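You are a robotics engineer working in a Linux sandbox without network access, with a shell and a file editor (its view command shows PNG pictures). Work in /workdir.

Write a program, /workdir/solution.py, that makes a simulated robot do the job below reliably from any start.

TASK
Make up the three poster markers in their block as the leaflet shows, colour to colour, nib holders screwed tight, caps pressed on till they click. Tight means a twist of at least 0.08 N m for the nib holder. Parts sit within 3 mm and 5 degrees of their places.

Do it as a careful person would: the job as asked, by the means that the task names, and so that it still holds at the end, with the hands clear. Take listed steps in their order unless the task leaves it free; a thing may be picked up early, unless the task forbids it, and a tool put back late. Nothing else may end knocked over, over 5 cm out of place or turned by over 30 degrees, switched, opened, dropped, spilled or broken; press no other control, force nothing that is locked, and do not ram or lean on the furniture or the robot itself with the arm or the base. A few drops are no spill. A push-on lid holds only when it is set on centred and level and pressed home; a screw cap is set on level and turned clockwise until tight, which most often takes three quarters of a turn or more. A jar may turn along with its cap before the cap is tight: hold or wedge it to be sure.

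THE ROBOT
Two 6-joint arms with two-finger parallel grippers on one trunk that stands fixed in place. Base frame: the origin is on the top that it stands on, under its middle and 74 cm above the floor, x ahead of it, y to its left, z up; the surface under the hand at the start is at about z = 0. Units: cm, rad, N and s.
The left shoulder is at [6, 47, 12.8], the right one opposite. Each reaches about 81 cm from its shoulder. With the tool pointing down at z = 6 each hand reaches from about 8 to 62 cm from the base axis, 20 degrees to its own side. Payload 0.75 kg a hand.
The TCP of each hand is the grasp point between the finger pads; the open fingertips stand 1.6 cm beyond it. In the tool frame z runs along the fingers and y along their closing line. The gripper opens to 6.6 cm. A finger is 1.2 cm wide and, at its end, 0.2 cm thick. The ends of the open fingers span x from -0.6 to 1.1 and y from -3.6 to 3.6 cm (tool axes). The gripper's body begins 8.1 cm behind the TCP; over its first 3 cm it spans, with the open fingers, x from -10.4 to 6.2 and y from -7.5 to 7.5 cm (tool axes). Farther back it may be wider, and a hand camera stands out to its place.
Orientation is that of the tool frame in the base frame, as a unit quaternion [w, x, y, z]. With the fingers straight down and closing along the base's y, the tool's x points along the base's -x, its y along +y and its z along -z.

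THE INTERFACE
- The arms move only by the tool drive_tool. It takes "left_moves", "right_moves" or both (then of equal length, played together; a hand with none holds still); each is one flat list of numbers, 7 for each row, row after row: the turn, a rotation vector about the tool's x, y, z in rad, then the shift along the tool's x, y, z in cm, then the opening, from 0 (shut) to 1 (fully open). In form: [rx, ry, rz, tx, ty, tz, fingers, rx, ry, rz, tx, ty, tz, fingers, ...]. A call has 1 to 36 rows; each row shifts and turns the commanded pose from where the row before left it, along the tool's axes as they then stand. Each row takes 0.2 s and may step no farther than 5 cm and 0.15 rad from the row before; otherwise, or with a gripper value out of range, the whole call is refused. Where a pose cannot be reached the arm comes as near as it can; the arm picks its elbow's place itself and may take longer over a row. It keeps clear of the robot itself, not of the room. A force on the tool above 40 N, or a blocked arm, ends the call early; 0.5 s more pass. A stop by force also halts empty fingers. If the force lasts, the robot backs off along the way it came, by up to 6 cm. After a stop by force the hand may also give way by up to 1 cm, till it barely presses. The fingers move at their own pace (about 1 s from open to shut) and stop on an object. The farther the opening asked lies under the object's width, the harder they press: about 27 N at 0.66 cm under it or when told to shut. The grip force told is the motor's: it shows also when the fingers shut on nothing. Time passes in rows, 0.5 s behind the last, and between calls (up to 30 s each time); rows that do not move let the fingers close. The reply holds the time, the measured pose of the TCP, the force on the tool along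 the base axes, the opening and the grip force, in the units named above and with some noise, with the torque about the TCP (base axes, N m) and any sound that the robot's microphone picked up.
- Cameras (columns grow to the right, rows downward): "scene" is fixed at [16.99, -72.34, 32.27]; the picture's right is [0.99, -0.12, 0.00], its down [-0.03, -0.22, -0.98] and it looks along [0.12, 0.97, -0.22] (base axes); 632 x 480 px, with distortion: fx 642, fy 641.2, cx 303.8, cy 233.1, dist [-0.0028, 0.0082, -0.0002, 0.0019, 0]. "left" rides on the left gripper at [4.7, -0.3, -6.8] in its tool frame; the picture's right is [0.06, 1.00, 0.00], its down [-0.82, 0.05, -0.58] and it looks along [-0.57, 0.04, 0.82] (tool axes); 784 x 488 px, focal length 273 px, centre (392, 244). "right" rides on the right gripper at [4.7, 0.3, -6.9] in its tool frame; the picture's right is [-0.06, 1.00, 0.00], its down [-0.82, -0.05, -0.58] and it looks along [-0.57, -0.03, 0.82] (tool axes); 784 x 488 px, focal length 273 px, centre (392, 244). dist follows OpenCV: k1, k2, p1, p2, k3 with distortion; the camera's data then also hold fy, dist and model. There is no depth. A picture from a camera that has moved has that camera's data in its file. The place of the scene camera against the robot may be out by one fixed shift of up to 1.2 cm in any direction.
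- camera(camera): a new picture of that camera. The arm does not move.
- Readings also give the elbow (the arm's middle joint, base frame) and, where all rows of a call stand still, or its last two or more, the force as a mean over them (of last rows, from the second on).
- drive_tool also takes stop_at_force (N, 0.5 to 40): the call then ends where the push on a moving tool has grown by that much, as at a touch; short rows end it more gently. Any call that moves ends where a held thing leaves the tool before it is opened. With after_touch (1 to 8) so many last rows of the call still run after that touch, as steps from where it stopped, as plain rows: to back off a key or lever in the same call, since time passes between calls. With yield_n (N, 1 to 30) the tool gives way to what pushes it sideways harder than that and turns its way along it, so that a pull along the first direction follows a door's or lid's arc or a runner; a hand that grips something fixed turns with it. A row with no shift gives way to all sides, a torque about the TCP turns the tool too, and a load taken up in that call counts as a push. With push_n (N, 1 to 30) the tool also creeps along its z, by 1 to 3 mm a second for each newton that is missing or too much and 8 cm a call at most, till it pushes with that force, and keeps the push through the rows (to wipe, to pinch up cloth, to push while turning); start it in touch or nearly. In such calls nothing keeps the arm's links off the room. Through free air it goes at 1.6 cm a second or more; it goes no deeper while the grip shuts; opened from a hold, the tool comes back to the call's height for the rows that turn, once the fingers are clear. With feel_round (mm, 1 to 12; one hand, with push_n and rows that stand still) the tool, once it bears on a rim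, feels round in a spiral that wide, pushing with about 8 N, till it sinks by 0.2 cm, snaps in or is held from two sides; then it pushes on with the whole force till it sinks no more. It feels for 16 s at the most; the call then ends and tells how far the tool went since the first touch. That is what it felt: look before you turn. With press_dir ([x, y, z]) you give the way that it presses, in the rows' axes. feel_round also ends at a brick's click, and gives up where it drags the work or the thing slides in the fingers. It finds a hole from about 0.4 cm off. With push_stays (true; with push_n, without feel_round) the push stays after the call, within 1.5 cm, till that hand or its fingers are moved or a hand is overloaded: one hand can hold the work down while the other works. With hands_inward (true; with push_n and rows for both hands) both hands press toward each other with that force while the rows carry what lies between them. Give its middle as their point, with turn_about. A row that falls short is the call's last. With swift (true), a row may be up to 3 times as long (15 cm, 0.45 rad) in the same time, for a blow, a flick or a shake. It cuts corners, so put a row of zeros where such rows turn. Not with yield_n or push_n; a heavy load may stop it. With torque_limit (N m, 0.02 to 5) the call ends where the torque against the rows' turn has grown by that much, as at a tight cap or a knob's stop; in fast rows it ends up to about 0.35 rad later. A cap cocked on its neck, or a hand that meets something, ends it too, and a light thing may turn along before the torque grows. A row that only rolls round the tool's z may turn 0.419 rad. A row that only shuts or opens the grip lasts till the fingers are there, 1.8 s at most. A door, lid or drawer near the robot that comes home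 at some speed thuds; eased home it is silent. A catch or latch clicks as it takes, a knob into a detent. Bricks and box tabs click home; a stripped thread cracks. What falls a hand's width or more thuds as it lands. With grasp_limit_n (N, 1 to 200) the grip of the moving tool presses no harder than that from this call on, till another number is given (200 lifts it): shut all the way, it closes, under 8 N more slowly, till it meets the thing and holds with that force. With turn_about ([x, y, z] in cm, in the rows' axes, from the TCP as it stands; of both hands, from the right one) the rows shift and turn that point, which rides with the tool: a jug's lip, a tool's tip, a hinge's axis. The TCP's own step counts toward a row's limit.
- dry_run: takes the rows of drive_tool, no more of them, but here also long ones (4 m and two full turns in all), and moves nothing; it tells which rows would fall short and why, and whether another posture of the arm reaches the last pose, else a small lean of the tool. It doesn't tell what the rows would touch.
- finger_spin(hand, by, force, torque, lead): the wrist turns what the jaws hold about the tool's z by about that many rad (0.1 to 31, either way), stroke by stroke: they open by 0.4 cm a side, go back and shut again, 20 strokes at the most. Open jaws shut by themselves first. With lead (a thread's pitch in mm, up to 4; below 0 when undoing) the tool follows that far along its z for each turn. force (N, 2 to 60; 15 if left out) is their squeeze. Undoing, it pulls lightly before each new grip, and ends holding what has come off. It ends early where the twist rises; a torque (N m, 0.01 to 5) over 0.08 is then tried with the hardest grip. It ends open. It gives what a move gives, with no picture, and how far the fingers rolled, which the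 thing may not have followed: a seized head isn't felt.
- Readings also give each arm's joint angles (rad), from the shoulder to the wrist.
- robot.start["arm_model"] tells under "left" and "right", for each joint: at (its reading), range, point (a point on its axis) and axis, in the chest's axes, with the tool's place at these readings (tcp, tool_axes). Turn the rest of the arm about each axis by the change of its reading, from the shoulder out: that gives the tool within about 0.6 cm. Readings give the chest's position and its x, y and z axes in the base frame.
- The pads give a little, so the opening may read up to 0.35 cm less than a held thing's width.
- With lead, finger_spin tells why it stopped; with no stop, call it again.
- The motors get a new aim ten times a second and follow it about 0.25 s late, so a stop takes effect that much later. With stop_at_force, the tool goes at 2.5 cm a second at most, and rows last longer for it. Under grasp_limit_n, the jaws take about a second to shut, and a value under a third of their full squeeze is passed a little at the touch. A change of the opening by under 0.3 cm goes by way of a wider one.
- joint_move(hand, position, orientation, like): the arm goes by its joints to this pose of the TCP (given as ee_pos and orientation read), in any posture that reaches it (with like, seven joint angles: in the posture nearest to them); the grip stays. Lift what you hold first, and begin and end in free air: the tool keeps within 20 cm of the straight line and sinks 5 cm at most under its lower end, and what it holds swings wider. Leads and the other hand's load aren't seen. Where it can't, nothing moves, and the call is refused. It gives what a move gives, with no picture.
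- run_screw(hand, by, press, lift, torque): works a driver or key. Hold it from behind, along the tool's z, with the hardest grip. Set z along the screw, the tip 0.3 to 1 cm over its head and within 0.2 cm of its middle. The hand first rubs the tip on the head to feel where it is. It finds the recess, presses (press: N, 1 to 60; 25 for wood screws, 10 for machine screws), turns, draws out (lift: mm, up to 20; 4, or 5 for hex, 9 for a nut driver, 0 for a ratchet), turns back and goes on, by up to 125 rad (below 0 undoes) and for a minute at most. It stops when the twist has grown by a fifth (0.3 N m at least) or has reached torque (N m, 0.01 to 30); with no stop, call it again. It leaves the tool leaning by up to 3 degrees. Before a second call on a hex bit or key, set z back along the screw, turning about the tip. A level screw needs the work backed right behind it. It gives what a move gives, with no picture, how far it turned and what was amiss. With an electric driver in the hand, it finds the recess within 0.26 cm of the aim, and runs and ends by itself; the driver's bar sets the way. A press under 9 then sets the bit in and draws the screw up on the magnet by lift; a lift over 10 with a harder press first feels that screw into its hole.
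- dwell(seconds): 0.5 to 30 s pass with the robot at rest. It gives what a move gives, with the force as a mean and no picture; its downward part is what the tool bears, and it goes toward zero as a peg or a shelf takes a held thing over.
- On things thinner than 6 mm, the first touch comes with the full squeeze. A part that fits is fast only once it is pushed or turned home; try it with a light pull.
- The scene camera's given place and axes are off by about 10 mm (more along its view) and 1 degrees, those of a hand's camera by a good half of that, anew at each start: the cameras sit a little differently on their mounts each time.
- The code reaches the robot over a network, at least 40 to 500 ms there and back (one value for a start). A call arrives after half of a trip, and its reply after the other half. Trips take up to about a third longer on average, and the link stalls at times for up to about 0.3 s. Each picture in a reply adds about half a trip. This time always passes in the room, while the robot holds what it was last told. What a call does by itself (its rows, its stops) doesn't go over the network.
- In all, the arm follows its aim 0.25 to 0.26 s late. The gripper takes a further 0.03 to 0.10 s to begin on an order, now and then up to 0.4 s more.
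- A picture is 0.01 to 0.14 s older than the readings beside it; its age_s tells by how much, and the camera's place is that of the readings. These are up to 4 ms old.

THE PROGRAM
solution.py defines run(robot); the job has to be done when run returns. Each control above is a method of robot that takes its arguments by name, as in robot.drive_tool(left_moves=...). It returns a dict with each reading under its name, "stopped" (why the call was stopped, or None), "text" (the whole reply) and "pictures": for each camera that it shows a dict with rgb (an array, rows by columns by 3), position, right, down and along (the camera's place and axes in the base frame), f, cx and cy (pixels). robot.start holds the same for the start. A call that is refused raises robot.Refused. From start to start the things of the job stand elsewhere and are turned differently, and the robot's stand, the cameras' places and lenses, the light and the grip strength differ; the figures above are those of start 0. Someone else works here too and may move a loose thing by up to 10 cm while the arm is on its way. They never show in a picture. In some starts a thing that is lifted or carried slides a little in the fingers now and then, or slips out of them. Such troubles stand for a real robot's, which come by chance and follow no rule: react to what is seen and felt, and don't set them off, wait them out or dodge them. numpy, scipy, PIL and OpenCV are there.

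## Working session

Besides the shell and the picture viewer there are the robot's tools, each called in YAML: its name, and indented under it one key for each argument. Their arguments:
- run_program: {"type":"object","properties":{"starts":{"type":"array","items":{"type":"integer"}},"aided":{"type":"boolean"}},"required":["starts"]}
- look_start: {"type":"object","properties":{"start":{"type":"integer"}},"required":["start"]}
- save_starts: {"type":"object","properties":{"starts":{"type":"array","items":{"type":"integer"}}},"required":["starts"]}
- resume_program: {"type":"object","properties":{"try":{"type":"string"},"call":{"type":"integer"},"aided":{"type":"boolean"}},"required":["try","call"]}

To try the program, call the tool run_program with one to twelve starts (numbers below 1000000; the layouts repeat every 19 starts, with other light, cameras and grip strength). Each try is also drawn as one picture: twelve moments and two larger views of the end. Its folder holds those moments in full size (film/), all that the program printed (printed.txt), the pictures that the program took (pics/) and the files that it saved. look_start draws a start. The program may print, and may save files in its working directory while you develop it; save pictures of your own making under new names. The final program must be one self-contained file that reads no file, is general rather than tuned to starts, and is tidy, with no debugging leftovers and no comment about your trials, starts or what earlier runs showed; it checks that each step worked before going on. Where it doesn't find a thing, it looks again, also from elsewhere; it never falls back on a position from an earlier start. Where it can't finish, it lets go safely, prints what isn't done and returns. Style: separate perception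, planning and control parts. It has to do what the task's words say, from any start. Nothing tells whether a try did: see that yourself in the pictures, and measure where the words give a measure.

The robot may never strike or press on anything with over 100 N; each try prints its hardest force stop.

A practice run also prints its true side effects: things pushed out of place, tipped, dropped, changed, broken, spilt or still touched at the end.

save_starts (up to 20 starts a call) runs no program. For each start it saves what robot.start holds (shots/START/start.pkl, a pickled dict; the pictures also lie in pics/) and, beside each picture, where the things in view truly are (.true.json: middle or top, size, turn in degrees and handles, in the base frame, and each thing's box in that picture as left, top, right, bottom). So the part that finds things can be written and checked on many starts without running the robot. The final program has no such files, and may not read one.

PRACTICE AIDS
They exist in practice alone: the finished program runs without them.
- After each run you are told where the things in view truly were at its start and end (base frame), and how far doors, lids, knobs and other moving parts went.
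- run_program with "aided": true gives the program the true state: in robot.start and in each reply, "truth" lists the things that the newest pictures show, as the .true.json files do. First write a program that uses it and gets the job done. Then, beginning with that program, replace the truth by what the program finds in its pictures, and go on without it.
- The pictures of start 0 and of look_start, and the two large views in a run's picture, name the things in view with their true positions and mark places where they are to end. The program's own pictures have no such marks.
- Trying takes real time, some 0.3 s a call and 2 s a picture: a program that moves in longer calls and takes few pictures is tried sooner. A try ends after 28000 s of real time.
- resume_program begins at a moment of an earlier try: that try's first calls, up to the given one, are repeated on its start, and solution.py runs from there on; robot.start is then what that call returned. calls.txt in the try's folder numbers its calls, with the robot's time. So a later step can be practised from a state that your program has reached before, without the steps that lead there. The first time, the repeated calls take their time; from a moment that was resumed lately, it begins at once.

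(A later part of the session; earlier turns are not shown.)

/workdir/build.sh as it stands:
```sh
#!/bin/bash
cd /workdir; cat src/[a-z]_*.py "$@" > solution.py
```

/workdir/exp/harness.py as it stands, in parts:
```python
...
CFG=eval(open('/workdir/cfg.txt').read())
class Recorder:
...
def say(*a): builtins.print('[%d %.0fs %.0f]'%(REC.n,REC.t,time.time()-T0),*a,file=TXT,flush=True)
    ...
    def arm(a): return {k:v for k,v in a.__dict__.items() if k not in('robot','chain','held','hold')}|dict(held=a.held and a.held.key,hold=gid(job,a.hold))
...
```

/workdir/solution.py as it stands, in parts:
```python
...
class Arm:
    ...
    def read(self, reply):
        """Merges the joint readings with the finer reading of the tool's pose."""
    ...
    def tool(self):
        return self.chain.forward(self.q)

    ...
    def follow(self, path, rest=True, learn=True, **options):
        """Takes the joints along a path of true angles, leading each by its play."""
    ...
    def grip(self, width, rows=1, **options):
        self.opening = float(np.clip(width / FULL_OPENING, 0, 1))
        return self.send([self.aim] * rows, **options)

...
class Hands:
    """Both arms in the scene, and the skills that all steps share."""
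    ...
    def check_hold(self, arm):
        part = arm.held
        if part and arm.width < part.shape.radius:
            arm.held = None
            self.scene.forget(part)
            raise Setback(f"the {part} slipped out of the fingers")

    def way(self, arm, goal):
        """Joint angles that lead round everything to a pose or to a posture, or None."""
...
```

```bash
cd /workdir && cat src/f_planning.py src/g_arm.py
```

```text
# ======================================================================
# Planning: free room, grips, routes and the way of a part to its place
# ======================================================================

HANGING = np.diag([-1.0, 1.0, -1.0])
APPROACH = 4.5
CAMERA_PLACE = (4.7, 0.0, -6.8)
SWEEP_STEP = 0.135
FIRST_VIEWS = ((24, 42, 28, -90, 0), (20, 38, 28, -90, 25), (33, 18, 26, -90, 0), (17, 16, 28, -90, 25), (27, 12, 27, 0, 30))
FURTHER_VIEWS = ((22, 30, 26, 0, 0), (34, 34, 26, 0, 15), (22, 8, 26, -45, 0), (30, 10, 26, -120, 10), (26, 26, 26, 90, 0))
TILTS = (0, 12, 24, 35, 45, 52, 60, 90, 120, 128, 135, 145)


def tool_pose(position, azimuth=0.0, tilt=0.0):
    """Fingers down, then swung by tilt so that they point along the azimuth."""
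    return pose(position, rot(azimuth * Z) @ rot(-tilt * Y) @ HANGING)


def backed(tool, distance):
    return tool @ pose(-distance * Z)


def shell(low, high, spacing=1.7):
    """Points on the faces of a box."""
    axes = [np.linspace(a, b, int(np.ceil((b - a) / spacing)) + 1) for a, b in zip(low, high)]
    points = np.stack(np.meshgrid(*axes), -1).reshape(-1, 3)
    return points[((points == low) | (points == high)).any(1)]


HAND_BOXES = (((-2.2, -7.5, -10.5), (2.2, 7.5, -7.6)), ((-3.6, -2.5, -14.0), (3.0, 2.5, -9.0)),
              ((2.0, -1.1, -9.7), (6.2, 1.1, -7.7)), ((-10.4, -2.4, -14.0), (-5.5, 2.4, -9.6)),
              ((-11.5, -2.4, -12.8), (-10.4, 2.4, -11.4)))
HAND_BODY = np.vstack([balls(shell(*box), 0.7) for box in HAND_BOXES] + [balls(np.outer([-15, -17.5, -20], Z), 4.3)])
FINGER_SECTIONS = ((1.6, -0.4, 1.0, 0.2), (0.8, -0.6, 1.1, 0.55), (-0.4, -0.9, 1.3, 1.1), (-1.7, -1.3, 1.6, 1.65),
                   (-3.0, -1.8, 2.0, 2.2), (-4.2, -2.2, 2.6, 2.5), (-5.5, -2.6, 2.9, 2.6), (-6.7, -2.3, 2.5, 2.6))
FINGER = np.array([[x, y, z] for z, low, high, thick in FINGER_SECTIONS
                   for x in np.linspace(low, high, 3 if z > -2 else 5) for y in (0.1 * (1.6 - z), thick)])


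def hand_balls(*openings):
    finger = np.vstack([FINGER + opening / 2 * Y for opening in openings])
    return np.vstack([HAND_BODY, balls(finger, 0.3), balls(finger * [1, -1, 1], 0.3)])


def part_balls(shape, frame):
    """Balls that fill a part, in the frame that the part's pose is given in."""
    heights = np.linspace(shape.radius, shape.height - shape.radius, 7)
    return balls(apply(frame, np.outer(heights, Z)), shape.radius + 0.2)


def arm_solids(chain, q):
    tool, joints, _ = chain.frames(q)
    boxes = HAND_BOXES + (((-2.6, -6, -7.6), (2.9, 6, 1.6)), ((-4, -4, -23), (4, 4, -14)))
    return ([solid(tool @ pose(np.add(a, b) / 2), np.subtract(b, a) / 2 + 1.5) for a, b in boxes]
            + [rod(joints[1], joints[2], 7.5), rod(joints[2], joints[4], 6)])


def robot_solids(chains):
    mast = [rod(0 * Z, 5 * Z, 5.0), rod(0 * Z, 12 * Z, 3.6), rod(10 * Z, np.array([-12.0, 0, 55]), 3.5)]
    feet = [chain.shoulder * [1, 1, 0] for chain in chains]
    return mast + [rod(foot, foot + height * Z, radius) for foot in feet for height, radius in ((1.5, 10.5), (17, 7.0))]


def posture(chain, tool):
    """Joint angles for a pose, clear of the joints' ends and of a straight wrist, or None."""
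    for q in chain.postures(tool):
        if q[4] > 0.25 and q[2] > 0.2 and chain.margin(q) > 0.07:
            return q
    return None


def strain(q):
    """How awkward a posture is."""
    return 2.5 * max(0.6 - q[2], 0) + 4 * max(0.6 - q[4], q[4] - 1.9, 0) + 0.15 * abs(q[3]) + 0.05 * abs(q[5]) + 0.3 * max(q[2] - 2.2, 0)


def crowding(clearance):
    return 3.0 * max(1 - clearance / 1.3, 0) ** 2


def home_posture(chain):
    side = np.sign(chain.shoulder[1])
    return posture(chain, tool_pose(chain.shoulder * [1, 1, 0] + [22, -6 * side, 29], -0.25 * side, 15 * DEG))


def joint_steps(chain, a, b, spacing):
    ends = [chain.frames(q)[0] for q in (a, (a + b) / 2, b)]
    length = sum(norm(v[:3, 3] - u[:3, 3]) + 14 * norm(rotvec(inv(u) @ v)) for u, v in zip(ends, ends[1:]))
    count = int(max(length, 10 * np.abs(b - a).max()) / spacing) + 1
    return [a + (b - a) * k / count for k in range(1, count + 1)]


def route(chain, start, goal, room, hand, margin):
    """Joint waypoints from one posture to another that keep a margin from everything, or None."""
    def beside(q, tools):
        found = (posture(chain, tool) for tool in tools)
        return next(([near] for near in found if near is not None and np.abs(near - q).max() < 1.6), [])

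    def raised(q, lift):
        tool = chain.forward(q)
        inward = unit((chain.shoulder - tool[:3, 3]) * [1, 1, 0])
        return beside(q, [shifted(tool, lift * (Z + pull * inward)) for pull in (0, 0.5, 1.0)])

    def exits(q):
        back = beside(q, [backed(chain.forward(q), 5)])
        return [[], *(raised(q, lift) for lift in (4, 9, 16)), back, *(back + raised(drawn, 9) for drawn in back)]

    ends = [(chain.forward(q)[:3, 3], room.arm_clearance(chain, q, hand)) for q in (start, goal)]
    known = {}

    def free(a, b):
        key = (a.tobytes(), b.tobytes())
        if key not in known:
            steps = joint_steps(chain, a, b, 1.6)
            known[key] = all(room.arm_clearance(chain, q, hand) > min(margin, *(
                gap - 0.15 + 0.06 * margin * norm(chain.forward(q)[:3, 3] - at) for at, gap in ends)) for q in steps[::3] + steps)
        return known[key]

    home, outs, ins = home_posture(chain), exits(start), exits(goal)
    middles = [[]] + [[q] for q in raised((start + goal) / 2, 8) + raised((start + goal) / 2, 16)] + [[home]]
    middles += [[np.r_[home[:3], start[3:]], np.r_[home[:3], goal[3:]]]]
    middles += [[np.r_[start[0], home[1:3], start[3:]], np.r_[goal[0], home[1:3], goal[3:]]]]
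    ways = [[start, *a, *m, *b[::-1], goal] for a in outs for m in middles for b in ins]
    ways.sort(key=lambda way: sum(np.abs((b - a) * [3, 3, 2, 1, 1, 0.6]).sum() + 0.1 for a, b in zip(way, way[1:])))
    return next((way[1:] for way in ways if all(free(a, b) for a, b in zip(way, way[1:]))), None)


def paced(chain, waypoints, room, hand):
    """Joint angles for the rows of a route: far apart in free air, close together near things and at the end."""
    fine = [q for a, b in zip(waypoints, waypoints[1:]) for q in joint_steps(chain, a, b, 0.7)]
    strides = [1 + 1.5 * max(room.arm_clearance(chain, q, hand), 0) for q in fine]
    rows, k = [], -1
    while k < len(fine) - 1:
        k += int(min(1 + (len(fine) - 2 - k) / 2.5, 2 + 2 * len(rows), *strides[k + 1:k + 8]))
        rows.append(fine[k])
    return rows


def survey_poses(chain, further=False):
    """Tool poses high over the table from which a hand's camera sees its half of it."""
    side = np.sign(chain.shoulder[1])
    spots = FURTHER_VIEWS if further else FIRST_VIEWS
    return [tool_pose((x, side * y, z), side * azimuth * DEG, tilt * DEG) for x, y, z, azimuth, tilt in spots]


def in_picture(tool, points):
    """Which points lie within the upper edge of the hand camera's picture."""
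    x, _, z = apply(inv(tool), points).T
    return x < 4.9 + 0.12 * z


def lookouts(chain, room, tool, hand, load, watched):
    """Postures beside a pose from which the camera sees past the load to some points: the best on each side."""
    ways = [unit(way * [1, 1, 0]) for way in (np.cross(Z, tool[:3, 1]), chain.shoulder - tool[:3, 3])]
    backs, options = [0 * Z] + [length * way for way in ways for length in (2, 4)], {-1: [], 1: []}
    for side in (-2.8, 2.8, -1.5, 1.5):
        for back in backs:
            beside = shifted(tool @ pose(side * Y), back)
            q = posture(chain, beside)
            clear = -1 if q is None else room.arm_clearance(chain, q, hand)
            if clear > 0.2:
                unseen = room.plus(load(beside)).hides(watched, apply(beside, CAMERA_PLACE)) | ~in_picture(beside, watched)
                options[np.sign(side)].append((3 * unseen.mean() + 0.3 * crowding(clear) + 0.5 * strain(q) + 0.05 * norm(back), q))
    best = [min(some, key=lambda option: option[0]) for some in options.values() if some]
    return [q for _, q in sorted(best, key=lambda option: option[0])]


def sweep(chain, q, point, room, hand):
    """Postures that turn the tool clockwise about an upright axis, as far as it is free to both sides of q."""
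    tool, halves = chain.forward(q), []
    for way in (1, -1):
        half = [q]
        while True:
            step = chain.inverse(turned(tool, way * len(half) * SWEEP_STEP * Z, point), half[-1])
            if (step is None or chain.margin(step) < 0.12 or min(step[2], step[4]) < 0.2
                    or np.abs(step - half[-1]).max() > 2 * SWEEP_STEP or room.arm_clearance(chain, step, hand) < 0.4):
                break
            half.append(step)
        halves.append(half)
    return halves[0][::-1] + halves[1][1:]


def nearest(path, q):
    return int(np.argmin(np.linalg.norm(np.array(path) - q, axis=1)))


class Grip:
    """A way to hold a part: how high on it, how far tilted off its axis, and with which side up."""

    def __init__(self, arm, kind, height, tilt, flipped):
        self.arm, self.kind, self.height, self.tilt, self.flipped = arm, kind, height, tilt, flipped
        pad = np.array([0.33, 0, 0.9 + 0.2 * np.sin(tilt * DEG)])
        self.tool = tool_pose(height * Z, 0, tilt * DEG) @ pose(rotation=rot(np.pi * flipped * Z)) @ pose(-pad)
        self.width = 2 * SHAPES[kind].radius


def grips_for(arms, kind):
    return [Grip(arm, kind, height, tilt, flipped) for arm in arms for height in RULES[kind].heights for tilt in TILTS
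            for flipped in (False, True) if tilt or not flipped]


class Stance:
    """One grip on a part that is at one pose."""

    def __init__(self, grip, part, opening, cost):
        self.grip, self.part, self.opening, self.cost = grip, part, opening, cost
        self.tool = part @ grip.tool


class Rest:
    """A place of a part, as all the poses that look alike, and how high it lifts to get clear of it.

    A grip costs more for each time that it is listed as having failed.
    """

    def __init__(self, kind, frame, room, rise=2.5, final=False, failed=()):
        self.kind, self.room, self.rise, self.final, self.failed = kind, room, rise, final, failed
        count = 4 if kind == "barrel" else 24
        if abs(frame[2, 2]) > 0.5:
            self.poses = [frame @ pose(rotation=rot(2 * np.pi * k / count * Z)) for k in range(count)]
        else:
            down = heading(frame[:3, :3].T @ -Z)
            self.poses = [frame @ pose(rotation=rot((down + lean) * Z)) for lean in ((0,) if count == 4 else (0, -0.3, 0.3))]
        self.with_part = room.plus(part_solids(SHAPES[kind], frame))
        self.known = {}

    def stance(self, grip):
        if grip not in self.known:
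            self.known[grip] = self.seek(grip)
        return self.known[grip]

    def seek(self, grip):
        chain, rule = grip.arm.chain, RULES[self.kind]
        extra = rule.placing(grip) if self.final else 0.3 * grip.flipped
        short, lowest = rule.short(grip) if self.final else 0.0, hand_balls(grip.width)
        if extra is None or (apply(self.poses[0] @ grip.tool, lowest[:, :3])[:, 2] - lowest[:, 3]).min() < -0.15:
            return None
        options = []
        for k, part in enumerate(self.poses):
            part = shifted(part, short * Z)
            tool = part @ grip.tool
            if tool[2, 2] > -0.45 or norm(apply(tool, -20 * Z) - chain.shoulder) > 61:
                continue
            path = [posture(chain, t) for t in (tool, backed(tool, APPROACH), shifted(tool, (self.rise - short) * Z))]
            if all(q is not None for q in path) and np.ptp(path, axis=0).max() < 1.3:
                askew = 1.0 if k and len(self.poses) == 3 else 0.0
                watched = apply(part, np.outer(grip.height + np.array([-1.3, 0, 1.0]), Z))
                unseen = self.room.hides(watched, apply(backed(tool, APPROACH), CAMERA_PLACE), 0.5).sum()
                hardship = 8 * max(0.75 - path[2][2], 0) if self.final else 2.0 * unseen
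                options.append((extra + askew + hardship + 1.5 * self.failed.count(grip) + max(map(strain, path)), part, path))
        best = None
        for cost, part, path in sorted(options, key=lambda option: option[0]):
            if best and cost >= best.cost:
                break
            for gap, penalty in ((0.5, 0),) if self.final else ((1.1, 0), (0.6, 0.8)):
                hand = hand_balls(grip.width + 2 * gap, grip.width)
                clear = self.room.arm_clearance(chain, path[0], hand, table=False)
                if clear > 0:
                    halfway = backed(part @ grip.tool, APPROACH / 2)
                    clear = min(clear, self.room.clearance(halfway, hand, table=False),
                                self.room.arm_clearance(chain, path[1], hand), self.room.arm_clearance(chain, path[2], hand))
                if clear > 0 and self.with_part.clearance(part @ grip.tool, HAND_BODY, table=False) > 0:
                    total = cost + penalty + crowding(clear) + 0.4 * crowding(self.room.clearance(part @ grip.tool, HAND_BODY))
                    if best is None or total < best.cost:
                        best = Stance(grip, part, grip.width + 2 * gap, total)
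                if clear > 1.3:
                    break
        return best


def cheapest(stances):
    return min(filter(None, stances), key=lambda stance: stance.cost, default=None)


class InHand:
    """The place of a part that is held: there is only the one grip."""

    def __init__(self, grip, frame):
        self.held = Stance(grip, frame, grip.width, 0.0)

    def stance(self, grip):
        return self.held if grip is self.held.grip else None


def free_spots(room, chains, count=3):
    """Roomy places on the table, first of all where both arms reach."""
    grid = np.stack(np.meshgrid(np.arange(10, 44, 1.5), np.arange(-27, 30, 1.5), [1.0]), -1).reshape(-1, 3)
    space = room.distances(grid).min(0)
    reach = np.max([np.linalg.norm((grid - chain.shoulder)[:, :2], axis=1) for chain in chains], 0)
    score = np.where(space > 3, np.minimum(space, 8) - 0.4 * np.maximum(reach - 54, 0), -np.inf)
    spots = []
    while len(spots) < count and score.max() > -np.inf:
        spots.append(grid[score.argmax()] * [1, 1, 0])
        score[np.linalg.norm(grid - spots[-1], axis=1) < 8] = -np.inf
    return spots


def stopovers(kind, room, chains):
    """Where and how a part may be put down on its way, to be gripped anew, each with a cost."""
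    shape, rests = SHAPES[kind], []
    for spot in free_spots(room, chains):
        frames = [(level_pose(*spot[:2], yaw), 3.0) for yaw in RULES[kind].standing_yaws]
        frames += [(lying_pose(shape, spot, k * np.pi / 6), RULES[kind].laying_cost) for k in range(12)]
        for frame, cost in frames:
            clear = room.clearance(np.eye(4), part_balls(shape, frame), table=False)
            if clear > 1.0:
                rests.append((Rest(kind, frame, room), cost + 0.2 * (4 - clear)))
    return rests


def plan_moves(start, goal, grips, between_rests):
    """The cheapest way from one rest to another: its cost and a list of (stance to pick, stance to put down), or None."""
    def move(a, b):
        ends = (b, a) if b is goal and a is not start else (a, b)
        pairs = [(a.stance(g), b.stance(g)) for g in grips if all(end.stance(g) for end in ends)]
        return min(((p.cost + q.cost, [(p, q)]) for p, q in pairs), key=lambda m: m[0], default=(np.inf, None))

    best = move(start, goal)
    if best[0] > 4:
        rests = between_rests()
        firsts = [(rest, cost + total, moves) for rest, cost in rests if cost < best[0]
                  for total, moves in [move(start, rest)] if moves]
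        for rest, cost, moves in sorted(firsts, key=lambda first: first[1]):
            if cost < best[0]:
                total, last = move(rest, goal)
                best = (cost + total, moves + last) if cost + total < best[0] else best
        if best[1] is None:
            lasts = [(rest, cost + total, moves) for rest, cost in rests for total, moves in [move(rest, goal)] if moves]
            for a, cost_a, first in sorted(firsts, key=lambda m: m[1])[:8]:
                for b, cost_b, last in sorted(lasts, key=lambda m: m[1])[:8]:
                    total, middle = move(a, b)
                    if cost_a + total + cost_b < best[0]:
                        best = (cost_a + total + cost_b, first + middle + last)
    return best


class Rule:
    """What sets one kind of part apart when it is put in its place.

    Its foot goes in at the height mouth, rests at the height foot and is fast at the height home. In the fingers
    it looks farther from the camera than it is, by bias. A grip is at one of the heights on the part and tilted
    by most degrees at most; it costs per_degree for each degree away from the best tilt.
    """

    def __init__(self, mouth, foot, home, bias, heights, best, most, per_degree, standing_yaws=(0,), laying_cost=5.0):
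        self.mouth, self.foot, self.home, self.bias, self.heights = mouth, foot, home, bias, heights
        self.best, self.most, self.per_degree = best, most, per_degree
        self.standing_yaws, self.laying_cost = standing_yaws, laying_cost

    def short(self, grip):
        """How far above its end the fingers have to let the part go."""
        return max(self.mouth + 1.5 - grip.height - self.foot, 0.0) if grip.kind == "cartridge" else 0.0

    def placing(self, grip):
        """The cost of setting the part in with a grip, or None if the camera could not watch its foot."""
        if grip.flipped or grip.tilt > self.most or not in_picture(grip.tool, 0 * Z):
            return None
        return abs(grip.tilt - self.best) * self.per_degree + 0.3 * self.short(grip)


RULES = {"barrel": Rule(BLOCK_SIZE[2], SOCKET_FLOOR, SOCKET_FLOOR, 0.1, (4.6,), 24, 60, 0.03, (0, np.pi / 6, np.pi / 3), 3.2),
         "cartridge": Rule(NECK_TOP, 1.25, 1.25, -0.04, (10.7, 9.0, 7.0, 6.0), 24, 52, 0.05, ()),
         "nib holder": Rule(12.75, 10.65, 10.05, -0.15, (1.8,), 0, 52, 0.15),
         "cap": Rule(15.35, 13.25, 13.1, -0.08, (1.9,), 0, 52, 0.1)}


# ======================================================================
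# Control: one arm
# ======================================================================

JOINT_PLAY = np.array([0.17, 1.0, 0.42, 0.18, 0.3, 0.22]) * DEG
ROW_SHIFT, ROW_TURN, MAX_ROWS = 4.9, 0.147, 36


def read_pose(reply, side):
    w, x, y, z = reply[side + "_orientation"]
    return pose(reply[side + "_ee_pos"], Rotation.from_quat([x, y, z, w]).as_matrix())


def camera_pose(picture):
    u, _, v = np.linalg.svd(np.stack([picture["right"], picture["down"], picture["along"]], 1))
    return pose(picture["position"], u @ v)


class Arm:
    """Drives one arm in true coordinates.

    The joints read off by fixed offsets and lag their aim by some play. The offsets come from
    the calibration; the play, and the aim that the robot holds, are learnt from every move.
    """

    def __init__(self, robot, side):
        start = robot.start
        self.robot, self.side = robot, side
        self.chain = Chain(start["arm_model"][side], np.array(start["chest position"]))
        self.offsets, self.play, self.clicked = np.zeros(6), JOINT_PLAY.copy(), False
        self.read(start)
        self.aim = self.reading.copy()
        self.opening = float(np.clip(self.width / FULL_OPENING, 0, 1))
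        self.given_mount = inv(read_pose(start, side)) @ camera_pose(start["pictures"][side])
        self.mount, self.balance, self.table_tint = self.given_mount, np.ones(3), np.zeros(2)
        self.held, self.grasp, self.hold = None, None, None

    def read(self, reply):
        """Merges the joint readings with the finer reading of the tool's pose."""
        q = np.array(reply[self.side + "_joint angles"])[self.chain.used]
        tool, jac = self.chain.jacobian(q)
        read = read_pose(reply, self.side)
        weights = 1 / np.array([0.02, 0.02, 0.02, 0.0008, 0.0008, 0.0008])
        jac = weights[:, None] * jac
        error = weights * np.r_[read[:3, 3] - tool[:3, 3], rotvec(read @ inv(tool))]
        self.reading = q + np.linalg.solve(jac.T @ jac + np.eye(6) / 0.0006 ** 2, jac.T @ error)
        self.width = reply[self.side + "_gripper_width"]
        self.force, self.torque = np.array(reply[self.side + "_wrist_force"]), np.array(reply[self.side + "_wrist_torque"])
        self.clicked |= any(sound in str(reply.get("heard")) for sound in ("snap", "click"))
        self.reply = reply

    @property
    def q(self):
        return self.reading + self.offsets

    @property
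    def tool(self):
        return self.chain.forward(self.q)

    def send(self, aims, **options):
        """Plays a list of joint aims, a row each, split up where a row would be too long."""
        rows, steps, last = [], [self.aim], self.chain.forward(self.aim)
        for aim in aims:
            step, first = untwist(inv(last) @ self.chain.forward(aim)), steps[-1]
            count = int(1.05 * max(norm(step[:3]) / ROW_SHIFT, norm(step[3:]) / ROW_TURN / (3 if options.get("swift") else 1))) + 1
            for k in range(1, count + 1):
                steps.append(first + (aim - first) * k / count)
                here = self.chain.forward(steps[-1])
                step, last = untwist(inv(last) @ here), here
                rows.append([float(v) for v in (*step[3:], *step[:3], self.opening)])
        for k in range(0, len(rows), MAX_ROWS):
            chunk = [v for row in rows[k:k + MAX_ROWS] for v in row]
            self.read(self.robot.drive_tool(**{self.side + "_moves": chunk}, **options))
            self.aim = steps[min(k + MAX_ROWS, len(rows))]
            if self.reply["stopped"]:
                self.aim = self.reading.copy()
                return False
        return True

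    def follow(self, path, rest=True, learn=True, **options):
        """Takes the joints along a path of true angles, leading each by its play."""
        path = [q - self.offsets for q in path]
        aims, before, way = [], self.reading, np.zeros(6)
        run = np.zeros(6)
        for q in path:
            step = q - before
            now = np.where(np.abs(step) > 0.01 * DEG, np.sign(step), way)
            run = np.where(now == way, run, 0) + np.abs(step)
            aims.append(q + now * self.play)
            before, way = q, now
        done = self.send(aims + ([aims[-1], aims[-1], path[-1]] if rest else []), **options)
        if done and learn:
            short = path[-1] - self.reading
            moved = run > 0.25 * DEG
            self.aim = self.aim - np.where(moved, 0.5, 0.3) * np.clip(short, -2 * DEG, 2 * DEG)
            self.play = np.clip(self.play + 0.15 * moved * way * short, 0.4 * JOINT_PLAY, 1.8 * JOINT_PLAY)
        return done

    def line(self, goal, step=3.0, turn=0.1, start=None):
        """Joint angles along the straight way to a pose, or None if the arm cannot follow it."""
        q = self.q if start is None else start
        here, path = self.chain.forward(q), []
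        gap = untwist(inv(here) @ goal)
        count = int(max(norm(gap[:3]) / step, norm(gap[3:]) / turn)) + 1
        for k in range(1, count + 1):
            q = self.chain.inverse(between(here, goal, k / count), q)
            if q is None or self.chain.margin(q - self.offsets) < 0.02:
                return None
            path.append(q)
        return path

    def grip(self, width, rows=1, **options):
        self.opening = float(np.clip(width / FULL_OPENING, 0, 1))
        return self.send([self.aim] * rows, **options)

    def push(self, force, rows=4, **options):
        """Presses straight down with a force."""
        down = [float(v) for v in self.tool[:3, :3].T @ -Z]
        self.send([self.aim] * rows, push_n=force, press_dir=down, **options)
        self.aim = self.reading.copy()

    def shoot(self):
        return Shot(self, self.robot.camera(camera=self.side)["pictures"][self.side])


class Shot:
    """A picture with the readings that go with it, so that it can be placed anew after calibrating."""

    def __init__(self, arm, picture):
        self.arm, self.picture, self.reading, self.width = arm, picture, arm.reading.copy(), arm.width
        self.load = [apply(arm.grasp, hull) for hull in arm.held.shape.hulls()] if arm.held else []
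        self.block = None

    def view(self):
        arm = self.arm
        tool = arm.chain.forward(self.reading + arm.offsets)
        view = View(self.picture, tool @ arm.mount, arm.balance, arm.table_tint)
        view.fingers = view.cover(finger_hulls(self.width), tool)
        view.hidden = view.fingers | view.cover(self.load, tool)
        return view


def calibrate(arms, shots, block):
    """Sets the joint offsets of both arms so that all shots agree on the block; returns its pose.

    A shot that shows the block holds its pose in the camera's frame and the covariance of that.
    """
    spread = np.r_[np.tile(np.array([1.5, 0.4, 0.5, 2.5, 2.0, 4.0]) * DEG, 2), 30, 30, 1]
    slack = np.diag([0.08, 0.08, 0.06, 0.003, 0.003, 0.002]) ** 2
    shots = [shot for shot in shots if shot.block]
    whiten = [np.linalg.inv(np.linalg.cholesky(4 * shot.block[1] + slack)) for shot in shots]

    def misfits(x):
        place = inv(block @ level_pose(*x[12:]))
        tools = [shot.arm.chain.forward(shot.reading + x[6 * arms.index(shot.arm):][:6]) for shot in shots]
        return np.array([w @ untwist(place @ tool @ shot.arm.mount @ shot.block[0]) for shot, tool, w in zip(shots, tools, whiten)])

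    x, trust = np.r_[arms[0].offsets, arms[1].offsets, 0, 0, 0], 1.0
    for _ in range(2):
        x, _ = gauss_newton(lambda y: np.r_[y / spread, (trust * misfits(y)).ravel()], x, 3)
        trust = 1 / np.sqrt(1 + np.sum(misfits(x) ** 2, 1, keepdims=True) / 25)
    arms[0].offsets, arms[1].offsets = x[:6], x[6:12]
    return block @ level_pose(*x[12:])
```

```bash
cd /workdir && cat exp/harness.py; cat lg.sh; cat exp/sum.py; cat src/c_shapes.py | sed -n 1,140p
```

```text
import pickle, time, os, copy, traceback, builtins
np.set_printoptions(precision=2, suppress=True, linewidth=220)
CFG=eval(open('/workdir/cfg.txt').read())
class Recorder:
    def __init__(self,robot,base=0):
        self.robot=robot; self.start=robot.start; self.Refused=robot.Refused; self.log=[]; self.base=base; self.t=0; self.truth=None
    @property
    def n(self): return self.base+len(self.log)
    def __getattr__(self,name):
        def call(**kw):
            r=getattr(self.robot,name)(**kw)
            s=dict(r); s['pictures']={k:{a:b for a,b in p.items() if a!='rgb'} for k,p in r.get('pictures',{}).items()}
            self.log.append((name,kw,s)); self.t=r.get('time_s',self.t)
            if name=='camera': self.truth=r.get('truth')
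            else:
                b=brief(r)
                if b: say('   <<',{k:v for k,v in kw.items() if 'moves' not in k and k!='press_dir'},b)
            return r
        return call
def brief(r): return ' | '.join(l for l in r['text'].split('\n') if l.strip() and not l.startswith(('left_','right_','chest','truth','time_s','left joints','right joints','stops so far')))[:300]
TXT=open('log.txt','w'); REC=None; VIEWS=[]
T0=time.time()
def say(*a): builtins.print('[%d %.0fs %.0f]'%(REC.n,REC.t,time.time()-T0),*a,file=TXT,flush=True)
def print(*a): say('PRINT',*a); builtins.print(*a)
def draw(v,items,name,s=1.5):
    im=cv2.resize(np.clip(v.image[:,:,::-1]*1.25,0,255).astype(np.uint8),None,fx=s,fy=s,interpolation=cv2.INTER_CUBIC)
    for P in items:
        for p in v.project(P):
            q=(p+.5)*s-.5
            if np.abs(q).max()<1e4: cv2.circle(im,(int(round(q[0])),int(round(q[1]))),1,(0,255,255),-1)
    cv2.imwrite(name+'.jpg',im)
def near(p,r=2.5):
    return ' '.join('%s%s t%s'%(t['name'][-6:],t['centre'],t.get('tilt')) for t in REC.truth or [] if 'centre' in t and norm(np.array(t['centre'][:2])-p[:2])<r)
def logged(name):
    f=globals()[name]
    def g(view,*a,**k):
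        r=f(view,*a,**k)
        if hasattr(view,'tag'):
            if r is None: say(' ',name,'None'); draw(view,view.drawn,'f%03d'%view.tag)
            else:
                say(' ',name,r.x[:3],(r.x[3:]/DEG).round(1),'share %.2f n %d'%(r.share,r.count),*(['at',apply(r.pose,6*Z),near(r.pose[:3,3])] if name=='fit_marker' else []))
                view.drawn+=[apply(r.pose,m.points) for m in r.matches[:1]]; draw(view,view.drawn,'f%03d'%view.tag)
        return r
    globals()[name]=g
for _n in ('fit_loose','fit_held','fit_marker','fit_block'): logged(_n)
_paint=paint
def paint(view,part,room):
    r=_paint(view,part,room)
    if hasattr(view,'tag'): say('  paint',part,'%.2f %.2f'%r)
    return r
_pres=presence
def presence(view,part,room):
    r=_pres(view,part,room); say('  presence',part,'%.2f'%r); return r
_look,_slide=Hands.look,Hands.slide
def look(self,arm):
    v=_look(self,arm); v.tag=REC.n; v.drawn=[]; v.truth=REC.truth
    VIEWS.append(dict(n=REC.n,side=arm.side,camera=v.camera,tool=arm.tool,width=arm.width,balance=arm.balance,tint=arm.table_tint,held=arm.held and arm.held.key,grasp=arm.grasp,block=self.scene.block,slots=self.scene.slots,holder=self.scene.holder,parts={k:(p.frame,p.placed) for k,p in self.scene.parts.items()},tools=[a.tool for a in self.arms]))
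    return v
def slide(self,arm,goal,*a,**k):
    try: _slide(self,arm,goal,*a,**k)
    finally: say('  slide',arm.side[0],goal[:3,3],'err',arm.tool[:3,3]-goal[:3,3],(rotvec(arm.tool@inv(goal))/DEG).round(1),'F',arm.force,'w',arm.width,'q2 %.2f'%arm.q[2])
Hands.look,Hands.slide=look,slide
_plan=Job.plan
def plan(self,part):
    t=time.process_time(); cost,moves=_plan(self,part)
    say('PLAN',part,part.middle,' > '.join('%s%d%s/%.1f'%(a.grip.arm.side[0],a.grip.tilt,'f'*a.grip.flipped,a.grip.height)+('' if b.part[2,2]>.5 else '_') for a,b in moves or []),'cost %.1f'%cost,'%.0fs'%(time.process_time()-t)); return cost,moves
Job.plan=plan
def traced(cls,name,before=None,after=None):
    f=getattr(cls,name)
    def g(self,*a,**k):
        if before: before(self,*a)
        r=f(self,*a,**k)
        if after: after(self,r,*a)
        return r
    setattr(cls,name,g)
traced(Job,'bring',lambda s,p: snapshot(s))
traced(Job,'get_clear',lambda s,a: a is s.busy and snapshot(s))
traced(Job,'screw',lambda s,p: (snapshot(s),say('SCREW',p)),lambda s,r,p: say('SCREWED',p,'%.2f'%s.turns[p.colour]))
traced(Job,'press',lambda s,p: (snapshot(s),say('PRESS',p)))
traced(Job,'search',lambda s: say('SEARCH',s.scene.missing()),lambda s,r: say('SEARCHED',s.scene.missing(),[(str(p),p.middle.round(1).tolist(),p.upright,round(p.score,1)) for p in s.scene.parts.values() if not p.placed]))
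traced(Screwing,'stroke',None,lambda s,r,t,p: say('  stroke',r,p.__name__,s.index,len(s.path),'%.2f'%s.hands.turns[s.nib.colour],s.arm.tool[:3,3],'T',np.array(s.idle_twists[-12:])))
traced(Fitting,'insert',lambda s: say('ENTER',s.part))
traced(Fitting,'enter',None,lambda s,r,b: say('ENTERED' if r else 'BLOCKED',s.part,s.foot))
traced(Fitting,'lower',None,lambda s,r,b: say('LOWERED' if r else 'STUCK',s.part,s.foot))
traced(Hands,'travel',None,lambda s,r,a,g: say('  travel',a.side[0],'err',a.tool[:3,3]-(g if g.ndim==2 else a.chain.forward(g))[:3,3]))
traced(Arm,'push',None,lambda s,r,f: say('  push',f,s.tool[:3,3],s.force))
traced(Arm,'grip',None,lambda s,r,w,*a: w==0 and say('  shut',s.width,s.reply[s.side+'_grasp_force']))
def gid(job,g): return g and (g.kind,job.grips[g.kind].index(g))
def snapshot(job,**extra):
    def arm(a): return {k:v for k,v in a.__dict__.items() if k not in('robot','chain','held','hold')}|dict(held=a.held and a.held.key,hold=gid(job,a.hold))
    S=job.scene
    d=dict(start={k:v for k,v in job.robot.start.items()},arms=[arm(a) for a in job.arms],scene={k:v for k,v in S.__dict__.items() if k!='parts'},
           parts={k:{a:b for a,b in p.__dict__.items() if a!='shape'} for k,p in S.parts.items()},extra=extra,turns=job.turns,busy=job.arms.index(job.busy),
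           failed={k:[gid(job,g) for g in v] for k,v in job.failed.items()})
    if REC.base==0 and not os.path.exists('start.pkl'): pickle.dump(d['start'],open('start.pkl','wb'))
    d['start']={k:({c:{a:(b[:2,:2] if a=='rgb' else b) for a,b in p.items()} for c,p in v.items()} if k=='pictures' else v) for k,v in d['start'].items()}
    pickle.dump(d,open('state_%d.pkl'%REC.n,'wb')); say('SNAP')
def restore(job,d):
    job.scene.__dict__.update(d['scene']); job.extra=d['extra']; job.turns.update(d.get('turns',{})); job.busy=job.arms[d.get('busy',0)]
    for k,p in d['parts'].items(): job.scene.parts[k]=Part(*k,p['frame']); job.scene.parts[k].__dict__.update(p)
    for a,s in zip(job.arms,d['arms']): a.__dict__.update(s); a.held=a.held and job.scene.parts[a.held]; a.hold=a.hold and job.grips[a.hold[0]][a.hold[1]]
    for k,v in d.get('failed',{}).items(): job.failed[k]=[job.grips[a][b] for a,b in v]
def begin(robot):
    global REC
    if not CFG.get('resume'):
        REC=Recorder(robot); return Job(REC)
    run,n=CFG['resume']; d=pickle.load(open('/workdir/runs/%s/state_%d.pkl'%(run,n),'rb'))
    REC=Recorder(robot,n); REC.start=d['start']; job=Job(REC); restore(job,d)
    return job
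class Stop(Exception): pass
def limit(s,a):
    s.nset=getattr(s,'nset',0)+1
    if s.nset>CFG.get('setbacks',99): raise Stop()
traced(Job,'search',lambda s: limit(s,0))
def experiment(job):
    if CFG.get('recover'): job.get_clear(job.busy); job.search()
    job.carry_out()
def run(robot):
    job=begin(robot)
    try: experiment(job)
    except Exception: say(traceback.format_exc()[-900:]); builtins.print('EXC')
    finally: pickle.dump(dict(start=REC.start,log=REC.log,views=VIEWS,base=REC.base),open('rec.pkl','wb'))
#!/bin/bash
# lg.sh run [regex to keep] [width]
sed 's/  */ /g; s/\[ /[/g; s/ \]/]/g' /workdir/runs/$1/log.txt | grep -E "${2:-.}" | grep -v -E "${4:-NOTHING}" | cut -c1-${3:-170}
# summary of runs: final truth against the goal, setbacks, oddities
import sys,glob,pickle,re,numpy as np
for d in sorted(glob.glob('/workdir/runs/%s_*'%sys.argv[1])):
    L=open(d+'/log.txt').read()
    print(d.split('_')[-1],'turns',' '.join(re.findall(r'SCREWED.* (\S+)\n',L)),'feel',L.count('went since'),'blocked',len(re.findall('BLOCKED|STUCK',L)),'press',L.count('PRESS'),
          'other',len([l for l in L.split('\n') if '<<' in l and not re.search('heard: snap$|went since|torque',l)]),'|',' '.join(re.findall(r'PRINT (?:Setback: )?(.*)',L)).replace('All three markers are made up.','OK')[:260])


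# ======================================================================
# Perception: the shapes of the parts and of the fingers
# ======================================================================

BLOCK_SIZE = np.array([20.0, 8.0, 3.4])
SOCKET_PITCH, SOCKET_WIDTH, SOCKET_FLOOR = 6.2, 2.34, 0.8
HOLDER_SIZE = np.array([14.0, 6.0, 4.0])
HOLDER_PITCH, HOLDER_FLOOR = 4.5, 0.6
TAG_Y, TAG_SIZE = -2.71, (2.81, 1.41)
LEAFLET_LEAN, LEAFLET_LENGTH = 29 * DEG, 31.0
FULL_OPENING = 6.6


def box_corners(low, high):
    return np.array([[x, y, z] for x in (low[0], high[0]) for y in (low[1], high[1])
                     for z in (low[2], high[2])], float)


def tag_centre(slot):
    return np.array([slot * SOCKET_PITCH, TAG_Y, BLOCK_SIZE[2] + 0.04])


def block_outline(empty=(-1, 0, 1)):
    outline = Outline().rectangle(BLOCK_SIZE[2] * Z, BLOCK_SIZE[:2], "white", 20, 0.6, 0.04)
    for slot in (-1, 0, 1):
        outline.rectangle(tag_centre(slot), TAG_SIZE, "tint", 7)
        if slot in empty:
            outline.rectangle(np.array([slot * SOCKET_PITCH, 0, BLOCK_SIZE[2]]), (SOCKET_WIDTH,) * 2, "dark")
    return outline


def finger_outline(width):
    """The three straight edges that each finger shows to its camera, in the tool frame."""
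    outline = Outline()
    for side in (-1, 1):
        def at(x, y, z):
            return np.array([x, side * (width / 2 + y), z])
        outline.line(at(-0.096, -0.014, 1.6), at(-1.935, 0.509, -3.507), -side * Y, "dark", 24, trim=0.04)
        outline.line(at(-0.096, -0.014, 1.6), at(0.906, -0.014, 1.604), -side * Y, "dark", 6, trim=0.2)
        outline.line(at(0.906, 0.165, 1.604), at(1.573, 1.63, -1.694), X, "dark", 20, trim=0.05)
    return outline


def finger_hulls(width):
    """Convex pieces that together cover the fingers, in the tool frame."""
    tip = [[-0.1, 0, 1.6], [0.9, 0, 1.6], [0.9, 0.2, 1.6], [-0.1, 0.2, 1.6], [1.6, 0.3, -1.7], [1.6, 1.65, -1.7],
           [-1.95, 0.5, -3.5], [-1.95, 2.2, -3.5]]
    bow = [[1.6, 0.3, -1.7], [1.6, 1.65, -1.7], [-1.95, 0.5, -3.5], [-2.3, 0.6, -5.2], [-2.3, 2.6, -5.2],
           [2.0, 0.5, -3.2], [2.0, 2.3, -3.2], [2.7, 0.6, -4.3], [2.7, 2.4, -4.3], [2.7, 0.7, -5.4], [2.7, 2.6, -5.4]]
    return [(np.array(piece) + width / 2 * Y) * [1, side, 1] for piece in (tip, bow) for side in (-1, 1)]


class Turned:
    """A solid of revolution: (radius, height, material of the face that follows) from the bottom up.

    Its patches are bits of its surface: place, normal, area and whether it is white there.
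    """

    def __init__(self, profile):
        self.profile = profile
        self.r, self.z = np.array([p[:2] for p in profile], float).T
        self.height, self.radius = self.z.max(), self.r.max()
        wide = self.z[self.r == self.radius].max()
        self.pieces = [(0, wide, 0, self.radius), (wide, self.height, 0, self.r[self.r < self.radius].max())]
        patches = []
        for (r0, z0, material), (r1, z1, _) in zip(profile, profile[1:]):
            length = np.hypot(r1 - r0, z1 - z0)
            count = int(np.ceil(length / 0.8))
            for share in (np.arange(count) + 0.5) / count if material else ():
                r, z = r0 + share * (r1 - r0), z0 + share * (z1 - z0)
                for turn in np.arange(12) * np.pi / 6:
                    out = np.array([np.cos(turn), np.sin(turn), 0])
                    normal = ((z1 - z0) * out - (r1 - r0) * Z) / length
                    patches.append([*(r * out + z * Z), *normal, r * length / count * np.pi / 6, material == "white"])
        self.patches = np.array(patches)

    def hulls(self):
        ring = np.linspace(0, 2 * np.pi, 16, endpoint=False)
        rings = [np.c_[r * np.cos(ring), r * np.sin(ring), np.full(16, z)] for r, z in zip(self.r, self.z)]
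        return [np.vstack(pair) for pair in zip(rings, rings[1:])]

    def in_sight(self, points, eye):
        probes = points[:, None] + unit(eye - points)[:, None] * np.geomspace(0.12, 9, 22)[None, :, None]
        limit = np.interp(probes[..., 2], self.z + 1e-6 * np.arange(len(self.z)), self.r, left=-1, right=-1)
        return ~(np.hypot(probes[..., 0], probes[..., 1]) < limit - 0.02).any(1)

    def outline(self, eye, colour, white="white"):
        """The edges that an eye at this place in the solid's frame can see."""
        outline = Outline()
        ring = np.linspace(0, 2 * np.pi, 28, endpoint=False) + heading(eye)
        radial = np.c_[np.cos(ring), np.sin(ring), 0 * ring]
        slopes = unit(np.c_[np.diff(self.r), np.diff(self.z)])
        materials = [{"colour": colour, "white": white}.get(p[2]) for p in self.profile[:-1]]

        def facing(face, points):
            normals = slopes[face, 1] * radial - slopes[face, 0] * Z
            return np.sum(normals * unit(eye - points), 1)

        def add(points, tangents, outward, material, keep):
            keep = keep & self.in_sight(points, eye)
            if material:
                outline.add(points[keep], tangents[keep], outward[keep], material)

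        for k in range(1, len(self.r) - 1):
            points, tangents = self.r[k] * radial + self.z[k] * Z, np.cross(Z, radial)
            below, above = facing(k - 1, points), facing(k, points)
            up, down = (s * (slopes[j, 0] * radial + slopes[j, 1] * Z) for s, j in ((1, k - 1), (-1, k)))
            if slopes[k - 1, 0] * slopes[k, 1] - slopes[k - 1, 1] * slopes[k, 0] > 0:
                add(points, tangents, up, materials[k - 1], (below > 0.1) & (above < 0))
                add(points, tangents, down, materials[k], (above > 0.1) & (below < 0))
            if materials[k - 1] != materials[k] and colour in materials[k - 1:k + 1]:
                add(points, tangents, up if materials[k - 1] == colour else down, colour, (below > 0.1) & (above > 0.1))
        for k, (dr, dz) in enumerate(slopes):
            length = np.hypot(self.r[k + 1] - self.r[k], self.z[k + 1] - self.z[k])
            cosine = (dz * self.r[k] + dr * (eye[2] - self.z[k])) / max(dz * np.hypot(*eye[:2]), 1e-9)
            if length < 0.25 or abs(cosine) > 0.98:
                continue
            count = int(np.clip(length / 0.25, 2, 24))
            share = (np.arange(count)[:, None] + 0.5) / count
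            for turn in heading(eye) + np.arccos(cosine) * np.array([-1, 1]):
                out = np.array([np.cos(turn), np.sin(turn), 0])
                along = np.tile(dr * out + dz * Z, (count, 1))
                add(self.r[k] * out + self.z[k] * Z + share * length * along, along,
                    np.tile(dz * out - dr * Z, (count, 1)), materials[k], np.ones(count, bool))
        return outline


class Barrel:
    """A square tube with rounded edges and a threaded neck on top."""

    def __init__(self, half, rounding, shoulder, neck):
        self.half, self.rounding, self.shoulder, self.neck = half, rounding, shoulder, neck
        self.height, self.radius = neck.height, half
        self.pieces = [(0, shoulder, half, 0), (shoulder, neck.height, 0, neck.radius)]
        sides = [[*(half * out + across * np.cross(Z, out) + z * Z), *out, 0.75, 0] for out in (X, Y, -X, -Y)
                 for across in (-0.7, 0, 0.7) for z in np.arange(0.5, shoulder, 1.0)]
        foot = [[x, y, 0, 0, 0, -1, 1.0, 0] for x in (-0.5, 0.5) for y in (-0.5, 0.5)]
        self.patches = np.vstack([sides, foot, neck.patches])
```

```bash
cd /workdir && cat > exp/drop.py <<'EOF'


# dev only: lets one part of each listed kind fall at a random moment of its carry
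import random
class Faults: pass
FA=Faults(); FA.todo=None
def fault_setup(job):
    seed=int(np.asarray(job.robot.start['pictures']['left']['rgb']).astype(int).sum())%100003+CFG.get('seed',0)
    FA.rng=random.Random(seed); kinds=list(CFG.get('drop',()))
    FA.rng.shuffle(kinds); kinds=kinds[:CFG.get('ndrop',4)]
    FA.todo={k:[FA.rng.randrange(3),FA.rng.choice([0.0,FA.rng.random(),FA.rng.random()])] for k in kinds}
    say('FAULTS',FA.todo)
_travel2=Hands.travel
def travel2(self,arm,goal):
    if FA.todo is None: fault_setup(self)
    part=arm.held
    if part and part.kind in FA.todo and not getattr(part,'carried',False):
        part.carried=True; job=FA.todo[part.kind]; job[0]-=1
        if job[0]<0:
            del FA.todo[part.kind]; path=self.way(arm,goal)
            if path:
                k=int(job[1]*len(path))
                if k: arm.follow(path[:k],rest=False,learn=False)
                say('DROP',part,'at',(arm.tool@arm.grasp)[:3,3],'share %.2f'%job[1])
                arm.grip(arm.width+1.0); arm.grip(0); self.check_hold(arm)
                return _travel2(self,arm,goal)
    return _travel2(self,arm,goal)
Hands.travel=travel2
_tour2=Hands.tour
def tour2(self,arm,further):
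    shots=_tour2(self,arm,further)
    if self.scene.block is not None:
        for t in REC.truth or []:
            if 'centre' in t and t['name'].split()[-1] in('barrel','cartridge','holder','cap') and t['name']!='divider holder': FA.__dict__.setdefault('seen',{})[t['name']+str(t['centre'])]=t.get('tilt')
        say('  TRUTH',FA.__dict__.pop('seen',None))
    return shots
Hands.tour=tour2
EOF
echo "{'setbacks':10,'drop':('barrel','cartridge','nib holder','cap'),'ndrop':4}" > cfg.txt; ./build.sh exp/harness.py exp/drop.py; ./py -c "import ast;ast.parse(open('solution.py').read())"
```

```text
(no output)
```

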